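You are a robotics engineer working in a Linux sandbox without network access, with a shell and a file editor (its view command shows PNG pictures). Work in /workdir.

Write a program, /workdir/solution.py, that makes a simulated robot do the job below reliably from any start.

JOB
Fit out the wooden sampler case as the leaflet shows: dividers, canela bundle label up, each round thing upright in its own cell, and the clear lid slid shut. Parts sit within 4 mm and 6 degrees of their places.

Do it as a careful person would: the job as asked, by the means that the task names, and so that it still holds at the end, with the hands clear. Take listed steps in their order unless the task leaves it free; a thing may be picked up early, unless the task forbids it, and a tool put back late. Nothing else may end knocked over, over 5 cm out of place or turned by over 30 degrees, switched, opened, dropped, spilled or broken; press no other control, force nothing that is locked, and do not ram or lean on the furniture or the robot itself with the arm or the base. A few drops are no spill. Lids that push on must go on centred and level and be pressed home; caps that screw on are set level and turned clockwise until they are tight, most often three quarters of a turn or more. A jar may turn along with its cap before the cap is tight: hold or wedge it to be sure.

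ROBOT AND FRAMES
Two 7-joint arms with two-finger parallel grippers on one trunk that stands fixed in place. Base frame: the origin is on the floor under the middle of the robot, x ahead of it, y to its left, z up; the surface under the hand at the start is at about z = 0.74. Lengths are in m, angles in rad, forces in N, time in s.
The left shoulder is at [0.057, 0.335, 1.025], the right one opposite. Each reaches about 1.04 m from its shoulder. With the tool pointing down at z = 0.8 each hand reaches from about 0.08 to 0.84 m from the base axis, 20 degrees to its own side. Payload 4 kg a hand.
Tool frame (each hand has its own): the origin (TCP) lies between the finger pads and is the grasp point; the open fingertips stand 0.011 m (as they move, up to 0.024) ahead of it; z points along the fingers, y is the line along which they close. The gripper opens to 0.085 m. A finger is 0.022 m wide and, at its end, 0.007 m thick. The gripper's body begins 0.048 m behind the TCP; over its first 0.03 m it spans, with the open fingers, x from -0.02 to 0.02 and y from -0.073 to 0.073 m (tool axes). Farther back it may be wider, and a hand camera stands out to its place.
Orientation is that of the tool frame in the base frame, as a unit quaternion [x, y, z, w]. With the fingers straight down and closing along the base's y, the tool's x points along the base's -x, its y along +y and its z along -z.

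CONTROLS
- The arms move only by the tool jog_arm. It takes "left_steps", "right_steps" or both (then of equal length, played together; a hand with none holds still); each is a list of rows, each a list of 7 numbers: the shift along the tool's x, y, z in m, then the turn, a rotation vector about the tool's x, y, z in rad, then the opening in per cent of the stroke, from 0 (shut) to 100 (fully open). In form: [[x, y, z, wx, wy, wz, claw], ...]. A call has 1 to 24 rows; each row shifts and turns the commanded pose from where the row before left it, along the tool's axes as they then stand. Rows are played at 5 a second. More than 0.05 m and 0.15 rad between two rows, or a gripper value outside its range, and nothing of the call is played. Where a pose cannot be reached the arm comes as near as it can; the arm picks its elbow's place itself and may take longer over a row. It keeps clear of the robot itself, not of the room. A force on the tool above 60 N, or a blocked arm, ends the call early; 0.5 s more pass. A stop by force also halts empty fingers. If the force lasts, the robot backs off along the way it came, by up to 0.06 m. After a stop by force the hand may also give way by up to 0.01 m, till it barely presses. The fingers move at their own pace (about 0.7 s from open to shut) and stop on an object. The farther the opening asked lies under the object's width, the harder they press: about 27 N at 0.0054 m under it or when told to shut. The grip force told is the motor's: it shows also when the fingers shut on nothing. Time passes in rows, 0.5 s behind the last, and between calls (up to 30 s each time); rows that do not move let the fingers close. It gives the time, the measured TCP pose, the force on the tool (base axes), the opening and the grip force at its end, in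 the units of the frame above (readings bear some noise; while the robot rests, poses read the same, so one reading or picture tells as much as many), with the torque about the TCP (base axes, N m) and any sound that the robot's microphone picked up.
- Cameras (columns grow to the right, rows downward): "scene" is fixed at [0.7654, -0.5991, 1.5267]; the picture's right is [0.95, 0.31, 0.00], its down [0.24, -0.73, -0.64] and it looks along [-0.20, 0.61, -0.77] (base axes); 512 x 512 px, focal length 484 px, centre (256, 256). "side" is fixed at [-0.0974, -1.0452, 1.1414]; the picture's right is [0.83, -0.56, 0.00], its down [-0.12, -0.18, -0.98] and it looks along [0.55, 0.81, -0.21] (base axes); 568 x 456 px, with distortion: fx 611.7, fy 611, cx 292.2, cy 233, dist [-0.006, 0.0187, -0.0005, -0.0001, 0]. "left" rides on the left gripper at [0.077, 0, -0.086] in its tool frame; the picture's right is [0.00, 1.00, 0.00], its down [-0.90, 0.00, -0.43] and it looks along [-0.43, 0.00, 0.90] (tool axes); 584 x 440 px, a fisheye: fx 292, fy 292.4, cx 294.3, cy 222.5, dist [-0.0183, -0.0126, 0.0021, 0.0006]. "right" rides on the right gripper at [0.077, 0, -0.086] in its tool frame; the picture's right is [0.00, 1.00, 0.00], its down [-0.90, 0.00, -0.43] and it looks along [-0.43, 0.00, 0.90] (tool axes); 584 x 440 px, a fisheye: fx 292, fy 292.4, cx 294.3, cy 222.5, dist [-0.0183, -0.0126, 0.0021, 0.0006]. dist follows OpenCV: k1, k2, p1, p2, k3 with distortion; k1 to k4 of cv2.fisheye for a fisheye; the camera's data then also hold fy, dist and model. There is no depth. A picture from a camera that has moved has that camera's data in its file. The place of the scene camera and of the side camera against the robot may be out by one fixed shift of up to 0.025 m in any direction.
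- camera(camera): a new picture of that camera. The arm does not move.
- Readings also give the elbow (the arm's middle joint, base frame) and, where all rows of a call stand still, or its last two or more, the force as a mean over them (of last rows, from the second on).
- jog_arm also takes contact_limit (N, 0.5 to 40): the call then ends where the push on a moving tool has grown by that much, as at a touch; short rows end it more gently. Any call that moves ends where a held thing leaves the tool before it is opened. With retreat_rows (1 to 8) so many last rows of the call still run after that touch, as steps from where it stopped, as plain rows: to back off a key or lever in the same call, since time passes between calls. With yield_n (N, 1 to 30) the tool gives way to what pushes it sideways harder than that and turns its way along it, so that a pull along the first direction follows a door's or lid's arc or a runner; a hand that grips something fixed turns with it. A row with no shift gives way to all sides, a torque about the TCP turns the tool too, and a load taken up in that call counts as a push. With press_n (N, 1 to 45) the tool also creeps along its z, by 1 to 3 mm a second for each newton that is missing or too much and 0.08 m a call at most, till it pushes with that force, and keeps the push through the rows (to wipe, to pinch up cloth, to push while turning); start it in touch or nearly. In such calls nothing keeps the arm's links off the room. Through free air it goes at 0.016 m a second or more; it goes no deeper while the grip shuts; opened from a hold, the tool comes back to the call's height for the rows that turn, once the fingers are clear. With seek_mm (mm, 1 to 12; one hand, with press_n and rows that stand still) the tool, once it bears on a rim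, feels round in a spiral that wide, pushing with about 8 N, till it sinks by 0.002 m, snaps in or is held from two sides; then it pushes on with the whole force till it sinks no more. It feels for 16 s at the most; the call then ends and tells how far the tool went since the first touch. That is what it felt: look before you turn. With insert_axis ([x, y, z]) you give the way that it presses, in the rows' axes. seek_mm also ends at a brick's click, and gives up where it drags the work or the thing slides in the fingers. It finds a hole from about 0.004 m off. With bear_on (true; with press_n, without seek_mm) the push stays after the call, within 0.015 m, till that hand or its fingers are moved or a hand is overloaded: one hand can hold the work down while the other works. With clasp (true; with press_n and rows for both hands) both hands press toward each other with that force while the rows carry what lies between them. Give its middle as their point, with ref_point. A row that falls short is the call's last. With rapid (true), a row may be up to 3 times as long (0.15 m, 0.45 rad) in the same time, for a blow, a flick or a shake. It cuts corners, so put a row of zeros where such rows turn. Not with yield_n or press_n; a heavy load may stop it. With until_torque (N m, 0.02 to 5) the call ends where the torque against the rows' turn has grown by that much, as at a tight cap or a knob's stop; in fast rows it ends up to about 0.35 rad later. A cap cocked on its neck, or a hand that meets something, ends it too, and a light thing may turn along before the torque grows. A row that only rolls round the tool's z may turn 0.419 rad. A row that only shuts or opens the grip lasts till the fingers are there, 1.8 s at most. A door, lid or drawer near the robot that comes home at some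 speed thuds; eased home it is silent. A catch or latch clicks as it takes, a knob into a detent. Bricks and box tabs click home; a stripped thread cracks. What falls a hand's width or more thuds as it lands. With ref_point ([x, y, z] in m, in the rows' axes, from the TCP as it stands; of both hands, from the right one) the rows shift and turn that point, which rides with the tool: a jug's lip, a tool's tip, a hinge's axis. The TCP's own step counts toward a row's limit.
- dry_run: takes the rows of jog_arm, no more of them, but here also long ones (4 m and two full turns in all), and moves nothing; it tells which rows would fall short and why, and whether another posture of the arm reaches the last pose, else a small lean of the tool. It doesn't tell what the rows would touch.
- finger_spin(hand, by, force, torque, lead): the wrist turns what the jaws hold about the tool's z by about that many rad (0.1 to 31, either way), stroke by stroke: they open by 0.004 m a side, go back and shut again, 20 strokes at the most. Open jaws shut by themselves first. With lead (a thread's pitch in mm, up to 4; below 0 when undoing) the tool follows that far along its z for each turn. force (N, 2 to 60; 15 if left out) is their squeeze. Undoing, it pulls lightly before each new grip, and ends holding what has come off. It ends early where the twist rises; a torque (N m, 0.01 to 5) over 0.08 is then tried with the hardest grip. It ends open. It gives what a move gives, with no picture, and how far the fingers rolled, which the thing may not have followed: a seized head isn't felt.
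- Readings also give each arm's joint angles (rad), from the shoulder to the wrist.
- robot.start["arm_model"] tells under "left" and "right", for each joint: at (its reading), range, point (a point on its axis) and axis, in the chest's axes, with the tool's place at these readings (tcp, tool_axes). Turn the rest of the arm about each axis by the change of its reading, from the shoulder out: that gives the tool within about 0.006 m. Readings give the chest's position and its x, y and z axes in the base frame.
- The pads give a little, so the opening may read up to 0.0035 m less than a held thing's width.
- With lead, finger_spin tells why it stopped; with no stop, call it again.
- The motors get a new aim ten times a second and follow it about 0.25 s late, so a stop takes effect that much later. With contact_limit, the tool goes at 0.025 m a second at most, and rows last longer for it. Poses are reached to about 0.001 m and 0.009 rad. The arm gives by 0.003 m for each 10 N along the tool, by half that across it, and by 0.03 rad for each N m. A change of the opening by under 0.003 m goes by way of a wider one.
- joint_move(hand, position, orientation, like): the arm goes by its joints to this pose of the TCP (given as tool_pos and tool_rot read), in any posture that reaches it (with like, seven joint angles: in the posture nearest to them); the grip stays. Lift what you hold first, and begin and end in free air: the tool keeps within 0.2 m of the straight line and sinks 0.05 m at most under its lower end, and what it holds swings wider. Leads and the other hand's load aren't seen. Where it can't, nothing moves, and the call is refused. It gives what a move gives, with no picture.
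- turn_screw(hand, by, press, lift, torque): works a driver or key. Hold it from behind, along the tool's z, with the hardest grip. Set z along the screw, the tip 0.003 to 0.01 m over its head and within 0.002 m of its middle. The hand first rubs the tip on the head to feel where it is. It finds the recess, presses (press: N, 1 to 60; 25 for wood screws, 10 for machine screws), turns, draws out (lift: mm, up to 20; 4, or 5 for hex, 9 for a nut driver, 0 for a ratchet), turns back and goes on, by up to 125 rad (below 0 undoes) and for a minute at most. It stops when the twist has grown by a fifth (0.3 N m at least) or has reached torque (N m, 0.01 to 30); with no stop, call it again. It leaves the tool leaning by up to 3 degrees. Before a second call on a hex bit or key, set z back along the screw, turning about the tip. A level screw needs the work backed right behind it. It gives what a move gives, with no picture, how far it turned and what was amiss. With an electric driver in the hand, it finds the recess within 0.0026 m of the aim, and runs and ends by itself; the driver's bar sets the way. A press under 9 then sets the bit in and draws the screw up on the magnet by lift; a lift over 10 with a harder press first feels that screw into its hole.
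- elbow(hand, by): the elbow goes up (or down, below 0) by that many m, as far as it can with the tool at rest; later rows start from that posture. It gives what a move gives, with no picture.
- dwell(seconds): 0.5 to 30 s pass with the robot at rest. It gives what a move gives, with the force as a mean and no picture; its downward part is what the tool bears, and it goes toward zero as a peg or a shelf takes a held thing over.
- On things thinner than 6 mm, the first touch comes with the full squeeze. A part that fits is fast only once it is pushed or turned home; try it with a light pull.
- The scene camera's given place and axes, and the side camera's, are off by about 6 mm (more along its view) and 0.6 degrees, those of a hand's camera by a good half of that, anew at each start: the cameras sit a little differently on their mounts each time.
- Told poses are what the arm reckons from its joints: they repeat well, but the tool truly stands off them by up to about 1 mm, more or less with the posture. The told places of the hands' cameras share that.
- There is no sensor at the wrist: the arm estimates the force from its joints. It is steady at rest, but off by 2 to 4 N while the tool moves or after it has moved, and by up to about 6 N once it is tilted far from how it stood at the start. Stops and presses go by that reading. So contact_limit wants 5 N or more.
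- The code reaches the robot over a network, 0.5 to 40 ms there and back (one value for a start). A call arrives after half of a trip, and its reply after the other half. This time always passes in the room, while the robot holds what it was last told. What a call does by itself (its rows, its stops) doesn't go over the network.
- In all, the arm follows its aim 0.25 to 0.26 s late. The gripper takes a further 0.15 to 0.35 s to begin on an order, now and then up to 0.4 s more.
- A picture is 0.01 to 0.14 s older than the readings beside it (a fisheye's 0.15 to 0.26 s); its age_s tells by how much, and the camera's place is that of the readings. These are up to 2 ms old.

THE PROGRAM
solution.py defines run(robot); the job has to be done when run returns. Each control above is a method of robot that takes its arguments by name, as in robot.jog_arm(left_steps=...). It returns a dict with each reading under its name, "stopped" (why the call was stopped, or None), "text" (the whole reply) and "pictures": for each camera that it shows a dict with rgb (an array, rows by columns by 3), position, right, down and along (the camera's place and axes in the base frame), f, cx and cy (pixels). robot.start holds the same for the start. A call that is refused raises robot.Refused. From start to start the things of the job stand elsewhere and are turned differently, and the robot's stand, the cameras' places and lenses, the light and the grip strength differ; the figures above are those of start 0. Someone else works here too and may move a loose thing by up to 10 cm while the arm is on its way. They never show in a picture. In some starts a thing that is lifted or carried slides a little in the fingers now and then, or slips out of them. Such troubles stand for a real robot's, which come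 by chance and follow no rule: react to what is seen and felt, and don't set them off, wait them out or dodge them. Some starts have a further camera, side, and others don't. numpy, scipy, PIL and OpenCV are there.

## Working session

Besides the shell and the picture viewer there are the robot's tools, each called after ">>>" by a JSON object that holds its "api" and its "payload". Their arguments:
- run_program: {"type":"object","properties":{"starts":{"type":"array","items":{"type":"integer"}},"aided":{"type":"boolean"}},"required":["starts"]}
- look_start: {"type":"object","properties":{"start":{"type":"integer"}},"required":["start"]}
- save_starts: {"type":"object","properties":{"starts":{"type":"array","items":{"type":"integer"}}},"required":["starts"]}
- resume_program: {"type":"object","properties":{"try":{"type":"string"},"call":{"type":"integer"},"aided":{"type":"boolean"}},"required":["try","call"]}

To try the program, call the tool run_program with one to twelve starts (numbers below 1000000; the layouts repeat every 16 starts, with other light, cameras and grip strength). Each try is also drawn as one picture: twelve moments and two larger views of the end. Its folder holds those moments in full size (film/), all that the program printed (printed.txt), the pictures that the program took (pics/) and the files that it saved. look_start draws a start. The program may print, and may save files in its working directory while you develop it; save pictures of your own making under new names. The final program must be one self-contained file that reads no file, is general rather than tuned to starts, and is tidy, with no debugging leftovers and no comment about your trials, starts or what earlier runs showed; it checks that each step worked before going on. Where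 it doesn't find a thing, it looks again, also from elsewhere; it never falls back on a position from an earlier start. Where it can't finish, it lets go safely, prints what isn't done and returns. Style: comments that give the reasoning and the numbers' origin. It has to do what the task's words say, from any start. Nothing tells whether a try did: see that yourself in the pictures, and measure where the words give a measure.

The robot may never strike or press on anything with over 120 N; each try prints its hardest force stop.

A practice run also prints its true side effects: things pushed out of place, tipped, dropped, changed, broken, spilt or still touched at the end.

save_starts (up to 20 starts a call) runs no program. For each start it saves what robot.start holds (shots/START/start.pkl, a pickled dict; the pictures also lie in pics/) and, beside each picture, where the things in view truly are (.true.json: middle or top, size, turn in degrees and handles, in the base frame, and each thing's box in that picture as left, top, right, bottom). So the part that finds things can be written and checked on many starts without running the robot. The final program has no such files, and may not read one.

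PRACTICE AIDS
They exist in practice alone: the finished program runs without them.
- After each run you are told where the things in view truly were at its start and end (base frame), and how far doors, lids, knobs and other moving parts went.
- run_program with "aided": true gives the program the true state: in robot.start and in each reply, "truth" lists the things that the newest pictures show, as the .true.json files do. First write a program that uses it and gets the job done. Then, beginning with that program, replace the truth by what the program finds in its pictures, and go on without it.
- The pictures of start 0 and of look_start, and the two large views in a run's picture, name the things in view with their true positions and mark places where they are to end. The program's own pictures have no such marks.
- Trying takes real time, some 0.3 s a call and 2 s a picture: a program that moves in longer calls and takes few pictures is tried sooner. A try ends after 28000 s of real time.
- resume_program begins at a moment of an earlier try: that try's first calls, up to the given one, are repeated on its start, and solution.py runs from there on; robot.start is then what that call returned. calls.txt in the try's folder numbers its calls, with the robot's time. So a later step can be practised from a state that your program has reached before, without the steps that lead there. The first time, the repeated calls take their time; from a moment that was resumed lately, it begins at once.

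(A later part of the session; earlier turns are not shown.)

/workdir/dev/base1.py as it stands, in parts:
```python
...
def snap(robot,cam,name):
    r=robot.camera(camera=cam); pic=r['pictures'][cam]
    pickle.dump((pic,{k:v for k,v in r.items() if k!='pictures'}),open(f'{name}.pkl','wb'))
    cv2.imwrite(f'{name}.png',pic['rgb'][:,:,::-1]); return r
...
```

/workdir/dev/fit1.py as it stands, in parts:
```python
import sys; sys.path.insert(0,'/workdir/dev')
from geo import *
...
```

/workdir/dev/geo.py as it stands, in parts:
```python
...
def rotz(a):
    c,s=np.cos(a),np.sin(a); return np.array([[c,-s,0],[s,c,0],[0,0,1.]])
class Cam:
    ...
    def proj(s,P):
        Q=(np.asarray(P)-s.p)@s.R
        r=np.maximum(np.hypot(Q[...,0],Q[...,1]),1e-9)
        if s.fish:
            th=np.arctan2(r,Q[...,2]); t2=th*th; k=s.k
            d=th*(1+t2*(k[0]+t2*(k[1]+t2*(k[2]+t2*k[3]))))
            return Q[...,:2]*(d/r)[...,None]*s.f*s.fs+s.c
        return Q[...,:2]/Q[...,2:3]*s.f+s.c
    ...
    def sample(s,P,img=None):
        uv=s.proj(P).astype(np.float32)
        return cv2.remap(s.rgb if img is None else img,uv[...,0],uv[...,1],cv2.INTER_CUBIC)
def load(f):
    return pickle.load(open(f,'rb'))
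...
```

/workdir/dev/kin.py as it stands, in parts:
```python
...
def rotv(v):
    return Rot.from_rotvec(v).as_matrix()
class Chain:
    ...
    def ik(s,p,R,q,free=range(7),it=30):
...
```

```bash
cd /workdir; cat > /tmp/c.py <<'EOF'
import sys; sys.path.insert(0,'/workdir/dev')
from geo import *; import json, collections
np.set_printoptions(precision=2,suppress=True)
S=collections.defaultdict(list); tiles=[]
for s in range(16):
    d=load(f'/workdir/shots/{s}/start.pkl'); T={}
    for h in ('left','right','scene'):
        for t in json.load(open(f'/workdir/shots/{s}/pics/000_{h}.true.json'))['things']: T[t['name']]=t
    views=[]
    for h in ('left','right'):
        c=Cam(d['pictures'][h]); f=cv2.GaussianBlur(c.rgb.astype(np.float32),(0,0),0.8)+4
        L=np.log(f); a=L[...,0]-L[...,1]; b=L[...,2]-L[...,1]
        m=(a<-0.1)&(b<-0.05)&(f[...,1]>60)
        ref=np.array([np.median(a[m]),np.median(b[m]),np.median(L[...,1][m])]); S['mat_'+h].append(ref)
        F=np.stack([a,b,L[...,1]],-1)-ref
        S['mat spread lo'].append(np.percentile(F[m],1,axis=0)); S['mat spread hi'].append(np.percentile(F[m],99,axis=0))
        for n,t in T.items():
            p=np.array(t['centre']); p[2]=t['foot_top_z'][1]
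            if n=='leaflet' or 'divider' in n and n!='divider holder': continue
            if n.startswith('wooden'): p[2]=0.746
            if n.startswith('clear'): 
                for nm,off,z in (('handle',-0.071,0.758),('plate',0.02,0.742)):
                    q=p+rotz(np.radians(t['yaw']))@[0,off,0]; q[2]=z; uv=c.proj(q)
                    if 20<uv[0]<560 and 10<uv[1]<255: S[nm].append(F[int(uv[1]+.5),int(uv[0]+.5)])
                continue
            ang=np.linspace(0,6.28,16); uv=c.proj(p+0.010*np.c_[np.cos(ang),np.sin(ang),0*ang])
            if (uv[:,0].min()>20)&(uv[:,0].max()<560)&(uv[:,1].min()>5)&(uv[:,1].max()<260):
                S[n].append(np.median(F[(uv[:,1]+.5).astype(int),(uv[:,0]+.5).astype(int)],0))
        xs=np.arange(1.05,0.25,-0.0025); ys=np.arange(0.7,-0.5,-0.0025)
        P=np.stack(np.broadcast_arrays(xs[:,None],ys[None],0.74),-1); views.append(c.sample(P))
    w=(ys>0.13)[None,:,None]; im=np.where(w,views[0],views[1])[:,:,::-1].copy()
    for y in np.arange(-0.4,0.7,0.1):
        for x in np.arange(0.3,1.05,0.1): cv2.drawMarker(im,(int((0.7-y)/0.0025),int((1.05-x)/0.0025)),(0,0,255),cv2.MARKER_CROSS,4)
    cv2.putText(im,str(s),(5,20),0,0.7,(0,255,255),2); tiles.append(im)
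for n,v in S.items(): v=np.array(v); print('%22s'%n,len(v),np.median(v,0),v.min(0),v.max(0))
cv2.imwrite('/tmp/a.png',np.vstack([np.hstack(tiles[i:i+4]) for i in range(0,16,4)]))
EOF
python3 /tmp/c.py
```

```text
              mat_left 16 [-0.2  -0.19  5.12] [-0.25 -0.23  4.78] [-0.14 -0.1   5.42]
         mat spread lo 32 [-0.06 -0.06 -0.58] [-0.09 -0.09 -0.75] [-0.04 -0.04 -0.43]
         mat spread hi 32 [0.08 0.05 0.17] [0.04 0.04 0.09] [0.12 0.06 0.3 ]
   wooden sampler case 20 [ 0.6  -0.23 -0.27] [ 0.54 -0.28 -0.43] [ 0.65 -0.17 -0.14]
       copal resin tin 28 [-0.44  0.3   0.12] [-0.59  0.13 -0.19] [-0.08  0.35  0.4 ]
       mirra resin tin 30 [ 0.35 -0.86  0.1 ] [ 0.22 -1.12 -0.3 ] [ 0.41 -0.16  0.32]
        rosa resin tin 25 [ 0.74  0.39 -0.17] [ 0.48  0.29 -0.77] [0.89 0.43 0.04]
       champa cone tub 24 [-0.2  -0.16  0.3 ] [-0.25 -0.19  0.11] [0.07 0.1  0.41]
      clay cone burner 26 [ 0.78 -0.27 -0.55] [ 0.69 -0.3  -0.96] [ 0.82 -0.23 -0.36]
                handle 20 [ 0.5  -0.13 -0.2 ] [ 0.14 -0.21 -0.7 ] [0.58 0.03 0.18]
                 plate 26 [0.05 0.04 0.07] [ 0.02  0.01 -0.03] [0.18 0.16 0.37]
             mat_right 16 [-0.18 -0.19  5.23] [-0.23 -0.23  4.94] [-0.16 -0.11  5.44]
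         pino cone tub 27 [ 0.67  0.74 -0.4 ] [ 0.4   0.43 -0.78] [ 0.73  0.8  -0.01]
     canela bar bundle 7 [0.25 0.1  0.19] [0.2  0.07 0.15] [0.28 0.11 0.29]
        divider holder 15 [ 0.49 -0.03 -0.96] [ 0.41 -0.15 -1.23] [ 0.54  0.04 -0.6 ]
```

View /tmp/a.png

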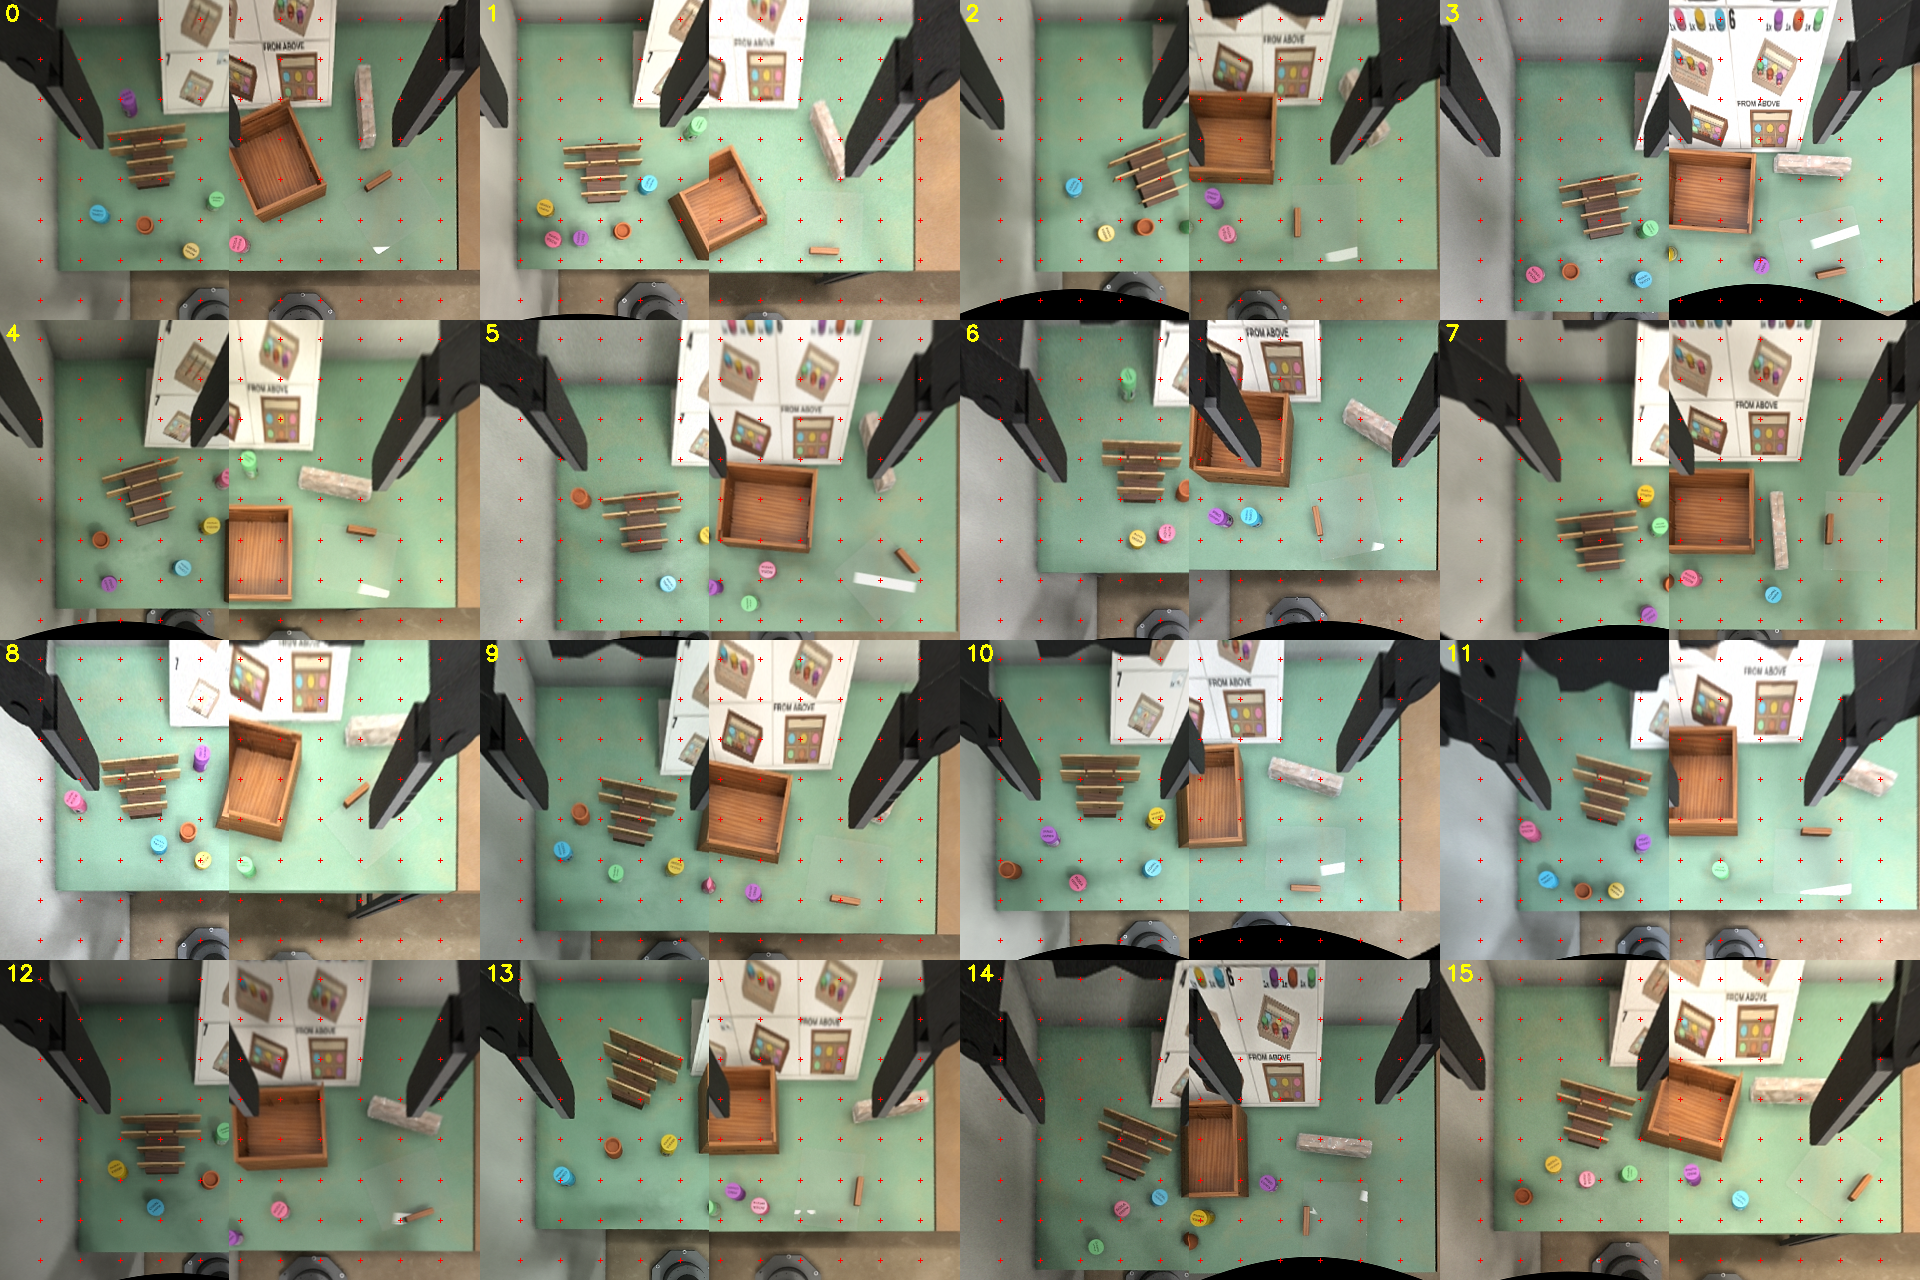

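```bash
mkdir -p /workdir/src; cd /workdir; cat > dev/base2.py <<'EOF'
import numpy as np, cv2, time, pickle
from scipy.spatial.transform import Rotation as Rot
np.set_printoptions(precision=3, suppress=True, linewidth=160)
EOF
sed -n '3,$p' dev/kin.py >> dev/base2.py; cat >> dev/base2.py <<'EOF'
def tool(az, tilt=0.0):
    return rotz(az) @ np.diag([1., -1., -1.]) @ rotv([0,-tilt,0])
def wrap(a): return (a+np.pi)%(2*np.pi)-np.pi
class Arm:
    def __init__(s, robot, h):
        s.r=robot; s.h=h; s.last=robot.start; s.cp,s.cR=s.pose(); s.claw=100; s.ch=Chain(robot.start,h)
    def pose(s):
        return np.array(s.last[s.h+'_tool_pos']), Rot.from_quat(s.last[s.h+'_tool_rot']).as_matrix()
    def q(s): return np.array(s.last[s.h+'_joint angles'])
    def err(s):
        p,R=s.pose(); return np.round((p-s.cp)*1e3,1), np.round(Rot.from_matrix(R@s.cR.T).as_rotvec()*1e3,0)
    def go(s,p=None,az=None,tilt=0,claw=None,step=0.035,still=0,**kw):
        p0,R0=s.cp,s.cR
        az0=np.arctan2(R0[0,1],-R0[1,1]); t0=np.arcsin(-R0[2,0])
        p=p0 if p is None else np.array(p,float); az=az0 if az is None else az
        if claw is not None: s.claw=claw
        best=None
        for d in sorted([wrap(az-az0),wrap(az-az0)-2*np.pi*np.sign(wrap(az-az0))],key=abs):
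            n=int(max(1,np.ceil(np.linalg.norm(p-p0)/step),np.ceil(np.hypot(d,tilt-t0)/0.13)))
            poses=[(p0+(p-p0)*u,tool(az0+d*u,t0+(tilt-t0)*u)) for u in np.linspace(0,1,n+1)[1:]]
            q=s.q(); ok=True
            for pp,RR in poses:
                q,e=s.ch.ik(pp,RR,q); ok&=bool(e<1e-3 and (q<s.ch.hi).all() and (q>s.ch.lo).all())
            if ok: best=poses; break
        if best is None: print('NO WAY',s.h,p,az,q); return
        rows=[]
        for pp,RR in best:
            rows.append([float(v) for v in [*(s.cR.T@(pp-s.cp)),*Rot.from_matrix(s.cR.T@RR).as_rotvec(),s.claw]]); s.cp,s.cR=pp,RR
        rows+=[[0,0,0,0,0,0,s.claw]]*still
        for k in range(0,len(rows),24):
            s.last=s.r.jog_arm(**{s.h+'_steps':rows[k:k+24]},**kw)
            if s.last['stopped']:
                print('STOP',s.last['stopped']); s.cp,s.cR=s.pose(); break
        return s.last
    def reset(s):
        q=s.q()
        for v in np.linspace(q[2],0,12):
            q[2]=v; q,e=s.ch.ik(s.cp,s.cR,q,free=[0,1,3,4,5,6])
        s.last=s.r.joint_move(hand=s.h,position=list(s.cp),orientation=list(Rot.from_matrix(s.cR).as_quat()),like=list(q)); print('like',q,e); s.show('reset')
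    def show(s,tag=''):
        print(tag,s.h,'t',s.last['t'],'pos',s.pose()[0],'err',*s.err(),'F',s.last[s.h+'_ft_force'],'open',s.last[s.h+'_opening'],s.last[s.h+'_grip_force'],'q',s.last[s.h+'_joint angles'])
def snap(robot,cam,name,arms=()):
    r=robot.camera(camera=cam); pic=r['pictures'][cam]
    pickle.dump((pic,{k:v for k,v in r.items() if k!='pictures'},[(a.pose(),a.last[a.h+'_opening']) for a in arms]),open(f'{name}.pkl','wb'))
    return r
def truth(r,name):
    return [t for t in r.get('truth',[]) if t['name'].startswith(name)]
EOF
cat dev/base2.py > solution.py; cat >> solution.py <<'EOF'
def run(robot):
    A=Arm(robot,'right'); L=Arm(robot,'left'); pi=np.pi
    A.go([0.50,-0.22,1.05]); A.go([0.56,-0.2,1.05],pi/2); A.reset(); A.go(still=2); snap(robot,'right','s0',[A])
    L.go([0.48,0.26,1.05]); L.go([0.56,0.3,1.05],-pi/2); L.reset(); L.go(still=2); snap(robot,'left','s1',[L])
    L.go([0.42,0.34,0.98],-pi/4)
    A.go([0.56,0.0,1.05],0,still=2); r=snap(robot,'right','s2',[A])
    t=truth(r,'wooden')[0]; c=np.array(t['centre']); c[2]=0.74
    n=0
    for a in (A,L):
        for psi,z in ((-1.5,0.17),(0,0.13),(1.5,0.13)):
            sh=a.ch.pt[1]; az=np.arctan2(*(c-sh)[1::-1])+psi
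            p=c+[0,0,z]-rotz(az)@[0.04,0,0]; d=(p-sh)[:2]; k=min(1,0.69/np.linalg.norm(d)); p[:2]=sh[:2]+d*k
            a.go(p,az,still=3); snap(robot,a.h,f'k{n}',[a]); n+=1
        if a is A: A.go([0.42,-0.33,0.98],0)
EOF
```

```text
(no output)
```

>>> {"api": "run_program", "payload": {"starts": [17,22,24], "aided": true}}

```text
start 17: the program ran to its end; ended at 49 s after 26 calls; force stops 0; side effects: none; picture: runs/006_start17/film.png
truly, at the start (base frame, m): wooden sampler case middle [0.519, 0.108, 0.768], turned -64.0 degrees; plain long divider middle [0.666, 0.402, 0.76], turned -87.0 degrees; slotted long divider middle [0.63, 0.4, 0.76], turned -87.0 degrees; short divider middle [0.594, 0.399, 0.76], turned -87.0 degrees; short divider middle [0.558, 0.397, 0.76], turned -87.0 degrees; copal resin tin middle [0.579, 0.293, 0.756], turned -24.0 degrees; mirra resin tin middle [0.523, 0.536, 0.756], turned -109.0 degrees; rosa resin tin middle [0.448, 0.518, 0.756], turned 62.0 degrees; champa cone tub middle [0.712, 0.18, 0.758], turned 152.0 degrees; clay cone burner middle [0.469, 0.353, 0.755], turned -76.0 degrees; pino cone tub middle [0.451, 0.452, 0.758], turned 173.0 degrees; canela bar bundle middle [0.68, -0.171, 0.757], turned -68.0 degrees; clear sliding lid middle [0.492, -0.161, 0.749], turned -92.0 degrees; divider holder middle [0.612, 0.399, 0.748], turned -87.0 degrees
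truly, at the end (base frame, m): wooden sampler case middle [0.519, 0.108, 0.768], turned -64.0 degrees; plain long divider middle [0.666, 0.402, 0.76], turned -87.0 degrees; slotted long divider middle [0.63, 0.4, 0.76], turned -87.0 degrees; short divider middle [0.594, 0.399, 0.76], turned -87.0 degrees; short divider middle [0.558, 0.397, 0.76], turned -87.0 degrees; copal resin tin middle [0.579, 0.293, 0.756], turned -24.0 degrees; mirra resin tin middle [0.523, 0.536, 0.756], turned -109.0 degrees; rosa resin tin middle [0.448, 0.518, 0.756], turned 62.0 degrees; champa cone tub middle [0.712, 0.18, 0.758], turned 152.0 degrees; clay cone burner middle [0.469, 0.353, 0.755], turned -76.0 degrees; pino cone tub middle [0.451, 0.452, 0.758], turned 173.0 degrees; canela bar bundle middle [0.68, -0.171, 0.757], turned -68.0 degrees; clear sliding lid middle [0.492, -0.161, 0.749], turned -92.0 degrees; divider holder middle [0.612, 0.399, 0.748], turned -87.0 degrees; leaflet middle [0.872, 0.113, 0.873], turned -90.0 degrees; rosa bar bundle middle [0.513, -0.637, 0.753], turned -90.0 degrees
like [ 0.252  0.506  0.     1.171 -0.     1.465  1.319] 4.705886379463564e-07
reset right t 7.3 pos [ 0.56 -0.2   1.05] err [0.4 0.1 0. ] [ 1.  4. -1.] F [-2.4, -2.0, -0.5] open 0.0851 0.1 q [0.239, 0.511, -0.019, 1.162, 0.007, 1.471, 1.312]
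NO WAY left [0.48 0.26 1.05] -3.1395926562564536 [ 0.69   0.327  0.738  1.524 -0.222  1.376 -3.079]
like [ 0.057  0.466  0.     1.236 -0.     1.44   1.513] 0.00013461661351377163
reset left t 18.4 pos [0.56  0.3   1.051] err [ 0.1 -0.3  0.6] [-1. -1. -1.] F [-0.4, -0.7, 2.1] open 0.0851 0.1 q [0.051, 0.466, -0.012, 1.234, 0.003, 1.44, 1.511]

start 22: the program ran to its end; ended at 44 s after 26 calls; force stops 0; side effects: none; picture: runs/006_start22/film.png
truly, at the start (base frame, m): wooden sampler case middle [0.72, -0.024, 0.768], turned -94.0 degrees; plain long divider middle [0.722, 0.254, 0.76], turned -92.0 degrees; slotted long divider middle [0.686, 0.255, 0.76], turned -92.0 degrees; short divider middle [0.65, 0.256, 0.76], turned -92.0 degrees; short divider middle [0.614, 0.257, 0.76], turned -92.0 degrees; copal resin tin middle [0.549, -0.036, 0.756], turned 174.0 degrees; mirra resin tin middle [0.5, 0.264, 0.756], turned 63.0 degrees; rosa resin tin middle [0.513, 0.197, 0.756], turned 1.0 degrees; champa cone tub middle [0.867, 0.286, 0.758], turned -158.0 degrees; clay cone burner middle [0.617, 0.149, 0.755], turned 77.0 degrees; pino cone tub middle [0.546, 0.037, 0.758], turned -123.0 degrees; canela bar bundle middle [0.758, -0.331, 0.757], turned -33.0 degrees; clear sliding lid middle [0.557, -0.26, 0.749], turned -169.0 degrees; divider holder middle [0.668, 0.255, 0.748], turned -92.0 degrees
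truly, at the end (base frame, m): wooden sampler case middle [0.72, -0.024, 0.768], turned -94.0 degrees; plain long divider middle [0.722, 0.254, 0.76], turned -92.0 degrees; slotted long divider middle [0.686, 0.255, 0.76], turned -92.0 degrees; short divider middle [0.65, 0.256, 0.76], turned -92.0 degrees; short divider middle [0.614, 0.257, 0.76], turned -92.0 degrees; copal resin tin middle [0.549, -0.036, 0.756], turned 174.0 degrees; mirra resin tin middle [0.5, 0.264, 0.756], turned 63.0 degrees; rosa resin tin middle [0.513, 0.197, 0.756], turned 1.0 degrees; champa cone tub middle [0.867, 0.286, 0.758], turned -158.0 degrees; clay cone burner middle [0.617, 0.149, 0.755], turned 77.0 degrees; pino cone tub middle [0.546, 0.037, 0.758], turned -123.0 degrees; canela bar bundle middle [0.758, -0.331, 0.757], turned -33.0 degrees; clear sliding lid middle [0.557, -0.26, 0.749], turned -169.0 degrees; leaflet middle [0.934, 0.013, 0.873], turned -90.0 degrees; divider holder middle [0.668, 0.255, 0.748], turned -92.0 degrees
like [ 0.252  0.506  0.     1.172 -0.     1.464  1.319] 0.00017700727418812345
reset right t 5.9 pos [ 0.56 -0.2   1.05] err [0.  0.  0.1] [-4.  1.  1.] F [-1.0, -0.4, 0.4] open 0.0851 0.0 q [0.237, 0.508, -0.03, 1.168, 0.017, 1.468, 1.307]
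like [ 0.057  0.467  0.     1.235 -0.     1.44   1.514] 5.495590473802991e-07
reset left t 12.9 pos [0.56 0.3  1.05] err [ 0.2  0.1 -0.4] [ 0. -3. -3.] F [-1.2, -1.7, 2.3] open 0.0851 0.1 q [0.049, 0.466, -0.014, 1.237, 0.007, 1.436, 1.513]

start 24: the program ran to its end; ended at 47 s after 26 calls; force stops 0; side effects: none; picture: runs/006_start24/film.png
truly, at the start (base frame, m): wooden sampler case middle [0.661, 0.054, 0.768], turned -14.0 degrees; plain long divider middle [0.731, 0.345, 0.76], turned -84.0 degrees; slotted long divider middle [0.695, 0.342, 0.76], turned -84.0 degrees; short divider middle [0.659, 0.338, 0.76], turned -84.0 degrees; short divider middle [0.623, 0.334, 0.76], turned -84.0 degrees; copal resin tin middle [0.532, 0.3, 0.756], turned 63.0 degrees; mirra resin tin middle [0.493, 0.196, 0.756], turned 141.0 degrees; rosa resin tin middle [0.636, 0.5, 0.756], turned 150.0 degrees; champa cone tub middle [0.471, 0.077, 0.758], turned 88.0 degrees; clay cone burner middle [0.563, 0.23, 0.755], turned 118.0 degrees; pino cone tub middle [0.739, 0.198, 0.758], turned 0.0 degrees; canela bar bundle middle [0.796, -0.246, 0.757], turned -177.0 degrees; clear sliding lid middle [0.596, -0.229, 0.749], turned 131.0 degrees; divider holder middle [0.677, 0.34, 0.748], turned -84.0 degrees
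truly, at the end (base frame, m): wooden sampler case middle [0.661, 0.054, 0.768], turned -14.0 degrees; plain long divider middle [0.731, 0.345, 0.76], turned -84.0 degrees; slotted long divider middle [0.695, 0.342, 0.76], turned -84.0 degrees; short divider middle [0.659, 0.338, 0.76], turned -84.0 degrees; short divider middle [0.623, 0.334, 0.76], turned -84.0 degrees; copal resin tin middle [0.532, 0.3, 0.756], turned 63.0 degrees; mirra resin tin middle [0.493, 0.196, 0.756], turned 141.0 degrees; rosa resin tin middle [0.636, 0.5, 0.756], turned 150.0 degrees; champa cone tub middle [0.471, 0.077, 0.758], turned 88.0 degrees; clay cone burner middle [0.563, 0.23, 0.755], turned 118.0 degrees; pino cone tub middle [0.739, 0.198, 0.758], turned 0.0 degrees; canela bar bundle middle [0.796, -0.246, 0.757], turned -177.0 degrees; clear sliding lid middle [0.596, -0.229, 0.749], turned 131.0 degrees; leaflet middle [0.934, 0.063, 0.873], turned -90.0 degrees; divider holder middle [0.677, 0.34, 0.748], turned -84.0 degrees; rosa bar bundle middle [0.563, -0.687, 0.753], turned -90.0 degrees
like [ 0.252  0.506  0.     1.171 -0.     1.465  1.318] 1.0373073160763191e-05
reset right t 5.3 pos [ 0.56 -0.2   1.05] err [-0.1 -0.1  0.1] [ 1.  4. -3.] F [1.7, 1.1, 1.8] open 0.0853 0.0 q [0.229, 0.51, -0.038, 1.166, 0.016, 1.468, 1.304]
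NO WAY left [0.48 0.26 1.05] 3.141592653589793 [ 0.541  0.301  0.52   1.519 -0.151  1.362 -3.15 ]
like [0.057 0.467 0.    1.235 0.    1.44  1.514] 4.822394513714912e-07
reset left t 16.7 pos [0.56 0.3  1.05] err [0.  0.  0.4] [ 4.  4. -3.] F [-2.3, 1.0, -1.5] open 0.0853 0.0 q [0.051, 0.469, -0.014, 1.23, 0.01, 1.445, 1.51]
```

```bash
cd /workdir/runs; ls; cat 00[678]*/printed.txt | cut -c1-260
```

```text
002_start3
003_start3
004_start13
005_start14
006_start17
006_start22
006_start24
like [ 0.252  0.506  0.     1.171 -0.     1.465  1.319] 4.705886379463564e-07
reset right t 7.3 pos [ 0.56 -0.2   1.05] err [0.4 0.1 0. ] [ 1.  4. -1.] F [-2.4, -2.0, -0.5] open 0.0851 0.1 q [0.239, 0.511, -0.019, 1.162, 0.007, 1.471, 1.312]
NO WAY left [0.48 0.26 1.05] -3.1395926562564536 [ 0.69   0.327  0.738  1.524 -0.222  1.376 -3.079]
like [ 0.057  0.466  0.     1.236 -0.     1.44   1.513] 0.00013461661351377163
reset left t 18.4 pos [0.56  0.3   1.051] err [ 0.1 -0.3  0.6] [-1. -1. -1.] F [-0.4, -0.7, 2.1] open 0.0851 0.1 q [0.051, 0.466, -0.012, 1.234, 0.003, 1.44, 1.511]
like [ 0.252  0.506  0.     1.172 -0.     1.464  1.319] 0.00017700727418812345
reset right t 5.9 pos [ 0.56 -0.2   1.05] err [0.  0.  0.1] [-4.  1.  1.] F [-1.0, -0.4, 0.4] open 0.0851 0.0 q [0.237, 0.508, -0.03, 1.168, 0.017, 1.468, 1.307]
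like [ 0.057  0.467  0.     1.235 -0.     1.44   1.514] 5.495590473802991e-07
reset left t 12.9 pos [0.56 0.3  1.05] err [ 0.2  0.1 -0.4] [ 0. -3. -3.] F [-1.2, -1.7, 2.3] open 0.0851 0.1 q [0.049, 0.466, -0.014, 1.237, 0.007, 1.436, 1.513]
like [ 0.252  0.506  0.     1.171 -0.     1.465  1.318] 1.0373073160763191e-05
reset right t 5.3 pos [ 0.56 -0.2   1.05] err [-0.1 -0.1  0.1] [ 1.  4. -3.] F [1.7, 1.1, 1.8] open 0.0853 0.0 q [0.229, 0.51, -0.038, 1.166, 0.016, 1.468, 1.304]
NO WAY left [0.48 0.26 1.05] 3.141592653589793 [ 0.541  0.301  0.52   1.519 -0.151  1.362 -3.15 ]
like [0.057 0.467 0.    1.235 0.    1.44  1.514] 4.822394513714912e-07
reset left t 16.7 pos [0.56 0.3  1.05] err [0.  0.  0.4] [ 4.  4. -3.] F [-2.3, 1.0, -1.5] open 0.0853 0.0 q [0.051, 0.469, -0.014, 1.23, 0.01, 1.445, 1.51]
```

```bash
cd /workdir; ls; ls dev runs runs/006_start17 runs/006_start17/pics; cat dev/geo.py dev/kin.py dev/base2.py
```

```text
dev
pics
runs
shots
solution.py
src
start0
dev:
base0.py
base1.py
base2.py
fit1.py
geo.py
kin.py
mont.py

runs:
002_start3
003_start3
004_start13
005_start14
006_start17
006_start22
006_start24

runs/006_start17:
calls.txt
film
film.png
k0.pkl
k1.pkl
k2.pkl
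k3.pkl
k4.pkl
k5.pkl
pics
printed.txt
s0.pkl
s1.pkl
s2.pkl
solution.py

runs/006_start17/pics:
000_left.json
000_left.png
000_right.json
000_right.png
000_scene.json
000_scene.png
000_side.json
000_side.png
006_right.json
006_right.png
013_left.json
013_left.png
017_right.json
017_right.png
019_right.json
019_right.png
022_right.json
022_right.png
024_right.json
024_right.png
028_left.json
028_left.png
031_left.json
031_left.png
033_left.json
033_left.png
import numpy as np, cv2, pickle
from scipy.spatial.transform import Rotation as Rot
from scipy.optimize import least_squares
from scipy.ndimage import map_coordinates

def rotz(a):
    c,s=np.cos(a),np.sin(a); return np.array([[c,-s,0],[s,c,0],[0,0,1.]])
class Cam:
    def __init__(s,pic,mount=None):
        s.pic=pic; s.rgb=pic['rgb']
        R=np.stack([pic['right'],pic['down'],pic['along']],1); u,_,vt=np.linalg.svd(R); s.R0=u@vt
        s.p0=np.array(pic['position'],float)
        s.f=np.array([pic['f'],pic.get('fy',pic['f'])]); s.c=np.array([pic['cx'],pic['cy']])
        s.fish=pic.get('model')=='fisheye'; s.k=np.array(pic.get('dist',np.zeros(5)))
        s.set(np.zeros(6) if mount is None else mount)
    def set(s,m):
        s.p=s.p0+s.R0@m[:3]; s.R=s.R0@Rot.from_rotvec(m[3:6]).as_matrix(); s.fs=1+(m[6] if len(m)>6 else 0); return s
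    def proj(s,P):
        Q=(np.asarray(P)-s.p)@s.R
        r=np.maximum(np.hypot(Q[...,0],Q[...,1]),1e-9)
        if s.fish:
            th=np.arctan2(r,Q[...,2]); t2=th*th; k=s.k
            d=th*(1+t2*(k[0]+t2*(k[1]+t2*(k[2]+t2*k[3]))))
            return Q[...,:2]*(d/r)[...,None]*s.f*s.fs+s.c
        return Q[...,:2]/Q[...,2:3]*s.f+s.c
    def ray(s,uv):
        q=(np.asarray(uv,float)-s.c)/s.f/s.fs; d=np.maximum(np.linalg.norm(q,axis=-1),1e-9)
        if s.fish:
            th=d.copy(); k=s.k
            for _ in range(8):
                t2=th*th; th=d/(1+t2*(k[0]+t2*(k[1]+t2*(k[2]+t2*k[3]))))
        else: th=np.arctan(d)
        v=np.concatenate([q*(np.sin(th)/d)[...,None],np.cos(th)[...,None]],-1)
        return v@s.R.T
    def hit(s,uv,z):
        v=s.ray(uv); return s.p+v*((z-s.p[2])/v[...,2])[...,None]
    def sample(s,P,img=None):
        uv=s.proj(P).astype(np.float32)
        return cv2.remap(s.rgb if img is None else img,uv[...,0],uv[...,1],cv2.INTER_CUBIC)
def load(f):
    return pickle.load(open(f,'rb'))
def plane_view(cam,o,ex,ey,xr,yr,res,grid=0.01):
    xs=np.arange(xr[0],xr[1],res); ys=np.arange(yr[1],yr[0],-res)
    P=np.asarray(o)+xs[None,:,None]*np.asarray(ex)+ys[:,None,None]*np.asarray(ey)
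    im=cam.sample(P)[:,:,::-1].copy()
    im=np.clip(255*(im/255.)**0.7,0,255).astype(np.uint8)
    if grid:
        for x in np.arange(np.ceil(xr[0]/grid-1e-6)*grid,xr[1],grid):
            u=int(round((x-xr[0])/res)); cv2.putText(im,'%d'%round(x*1000),(u-8,10),0,0.33,(255,255,0))
            for y in np.arange(np.ceil(yr[0]/grid-1e-6)*grid,yr[1],grid):
                v=int(round((yr[1]-y)/res)); cv2.drawMarker(im,(u,v),(255,255,0),cv2.MARKER_CROSS,4)
        for y in np.arange(np.ceil(yr[0]/grid-1e-6)*grid,yr[1],grid):
            v=int(round((yr[1]-y)/res)); cv2.putText(im,'%d'%round(y*1000),(0,v+4),0,0.33,(255,255,0))
    return im
def hidden(P,eye,boxes,eps=0.0006):
    d=P-eye; out=np.zeros(len(P),bool)
    d=np.where(np.abs(d)<1e-9,1e-9,d)
    for lo,hi in boxes:
        a=(np.array(lo)+eps-eye)/d; b=(np.array(hi)-eps-eye)/d
        t0=np.minimum(a,b).max(1); t1=np.maximum(a,b).min(1)
        out|=(t0<t1)&(t0<1)&(t1>0)
    return out
import numpy as np
from scipy.spatial.transform import Rotation as Rot
def rotz(a):
    c,s=np.cos(a),np.sin(a); return np.array([[c,-s,0],[s,c,0],[0,0,1.]])
def rotv(v):
    return Rot.from_rotvec(v).as_matrix()
class Chain:
    def __init__(s,start,h):
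        m=start['arm_model'][h]; C=np.array(start['chest axes']).T; o=np.array(start['chest position'])
        s.at=np.array(m['at']); s.lo,s.hi=np.array(m['range']).T
        s.pt=np.array(m['point'])@C.T+o; s.ax=np.array(m['axis'])@C.T; s.ax/=np.linalg.norm(s.ax,axis=1)[:,None]
        s.tcp=C@m['tcp']+o; s.R=C@np.array(m['tool_axes']).T
        s.K=[np.cross(np.eye(3),a) for a in s.ax]
    def fk(s,q):
        R=np.eye(3); t=np.zeros(3); pts=[]; axs=[]
        for i in range(7):
            pts.append(R@s.pt[i]+t); axs.append(R@s.ax[i]); d=q[i]-s.at[i]
            Ri=np.eye(3)+np.sin(d)*s.K[i]+(1-np.cos(d))*s.K[i]@s.K[i]
            t=t+R@(s.pt[i]-Ri@s.pt[i]); R=R@Ri
        return R@s.tcp+t,R@s.R,np.array(pts),np.array(axs)
    def ik(s,p,R,q,free=range(7),it=30):
        q=np.array(q,float); free=list(free)
        for _ in range(it):
            p0,R0,pts,axs=s.fk(q); e=np.r_[p-p0,Rot.from_matrix(R@R0.T).as_rotvec()]
            if np.abs(e).max()<2e-4: break
            J=np.c_[np.cross(axs,p0-pts),axs].T[:,free]
            d=J.T@np.linalg.solve(J@J.T+1e-4*np.eye(6),e); q[free]+=d*min(1,0.4/np.abs(d).max())
        return q,np.abs(e).max()
import numpy as np, cv2, time, pickle
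from scipy.spatial.transform import Rotation as Rot
np.set_printoptions(precision=3, suppress=True, linewidth=160)
def rotz(a):
    c,s=np.cos(a),np.sin(a); return np.array([[c,-s,0],[s,c,0],[0,0,1.]])
def rotv(v):
    return Rot.from_rotvec(v).as_matrix()
class Chain:
    def __init__(s,start,h):
        m=start['arm_model'][h]; C=np.array(start['chest axes']).T; o=np.array(start['chest position'])
        s.at=np.array(m['at']); s.lo,s.hi=np.array(m['range']).T
        s.pt=np.array(m['point'])@C.T+o; s.ax=np.array(m['axis'])@C.T; s.ax/=np.linalg.norm(s.ax,axis=1)[:,None]
        s.tcp=C@m['tcp']+o; s.R=C@np.array(m['tool_axes']).T
        s.K=[np.cross(np.eye(3),a) for a in s.ax]
    def fk(s,q):
        R=np.eye(3); t=np.zeros(3); pts=[]; axs=[]
        for i in range(7):
            pts.append(R@s.pt[i]+t); axs.append(R@s.ax[i]); d=q[i]-s.at[i]
            Ri=np.eye(3)+np.sin(d)*s.K[i]+(1-np.cos(d))*s.K[i]@s.K[i]
            t=t+R@(s.pt[i]-Ri@s.pt[i]); R=R@Ri
        return R@s.tcp+t,R@s.R,np.array(pts),np.array(axs)
    def ik(s,p,R,q,free=range(7),it=30):
        q=np.array(q,float); free=list(free)
        for _ in range(it):
            p0,R0,pts,axs=s.fk(q); e=np.r_[p-p0,Rot.from_matrix(R@R0.T).as_rotvec()]
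            if np.abs(e).max()<2e-4: break
            J=np.c_[np.cross(axs,p0-pts),axs].T[:,free]
            d=J.T@np.linalg.solve(J@J.T+1e-4*np.eye(6),e); q[free]+=d*min(1,0.4/np.abs(d).max())
        return q,np.abs(e).max()
def tool(az, tilt=0.0):
    return rotz(az) @ np.diag([1., -1., -1.]) @ rotv([0,-tilt,0])
def wrap(a): return (a+np.pi)%(2*np.pi)-np.pi
class Arm:
    def __init__(s, robot, h):
        s.r=robot; s.h=h; s.last=robot.start; s.cp,s.cR=s.pose(); s.claw=100; s.ch=Chain(robot.start,h)
    def pose(s):
        return np.array(s.last[s.h+'_tool_pos']), Rot.from_quat(s.last[s.h+'_tool_rot']).as_matrix()
    def q(s): return np.array(s.last[s.h+'_joint angles'])
    def err(s):
        p,R=s.pose(); return np.round((p-s.cp)*1e3,1), np.round(Rot.from_matrix(R@s.cR.T).as_rotvec()*1e3,0)
    def go(s,p=None,az=None,tilt=0,claw=None,step=0.035,still=0,**kw):
        p0,R0=s.cp,s.cR
        az0=np.arctan2(R0[0,1],-R0[1,1]); t0=np.arcsin(-R0[2,0])
        p=p0 if p is None else np.array(p,float); az=az0 if az is None else az
        if claw is not None: s.claw=claw
        best=None
        for d in sorted([wrap(az-az0),wrap(az-az0)-2*np.pi*np.sign(wrap(az-az0))],key=abs):
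            n=int(max(1,np.ceil(np.linalg.norm(p-p0)/step),np.ceil(np.hypot(d,tilt-t0)/0.13)))
            poses=[(p0+(p-p0)*u,tool(az0+d*u,t0+(tilt-t0)*u)) for u in np.linspace(0,1,n+1)[1:]]
            q=s.q(); ok=True
            for pp,RR in poses:
                q,e=s.ch.ik(pp,RR,q); ok&=bool(e<1e-3 and (q<s.ch.hi).all() and (q>s.ch.lo).all())
            if ok: best=poses; break
        if best is None: print('NO WAY',s.h,p,az,q); return
        rows=[]
        for pp,RR in best:
            rows.append([float(v) for v in [*(s.cR.T@(pp-s.cp)),*Rot.from_matrix(s.cR.T@RR).as_rotvec(),s.claw]]); s.cp,s.cR=pp,RR
        rows+=[[0,0,0,0,0,0,s.claw]]*still
        for k in range(0,len(rows),24):
            s.last=s.r.jog_arm(**{s.h+'_steps':rows[k:k+24]},**kw)
            if s.last['stopped']:
                print('STOP',s.last['stopped']); s.cp,s.cR=s.pose(); break
        return s.last
    def reset(s):
        q=s.q()
        for v in np.linspace(q[2],0,12):
            q[2]=v; q,e=s.ch.ik(s.cp,s.cR,q,free=[0,1,3,4,5,6])
        s.last=s.r.joint_move(hand=s.h,position=list(s.cp),orientation=list(Rot.from_matrix(s.cR).as_quat()),like=list(q)); print('like',q,e); s.show('reset')
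    def show(s,tag=''):
        print(tag,s.h,'t',s.last['t'],'pos',s.pose()[0],'err',*s.err(),'F',s.last[s.h+'_ft_force'],'open',s.last[s.h+'_opening'],s.last[s.h+'_grip_force'],'q',s.last[s.h+'_joint angles'])
def snap(robot,cam,name,arms=()):
    r=robot.camera(camera=cam); pic=r['pictures'][cam]
    pickle.dump((pic,{k:v for k,v in r.items() if k!='pictures'},[(a.pose(),a.last[a.h+'_opening']) for a in arms]),open(f'{name}.pkl','wb'))
    return r
def truth(r,name):
    return [t for t in r.get('truth',[]) if t['name'].startswith(name)]
```

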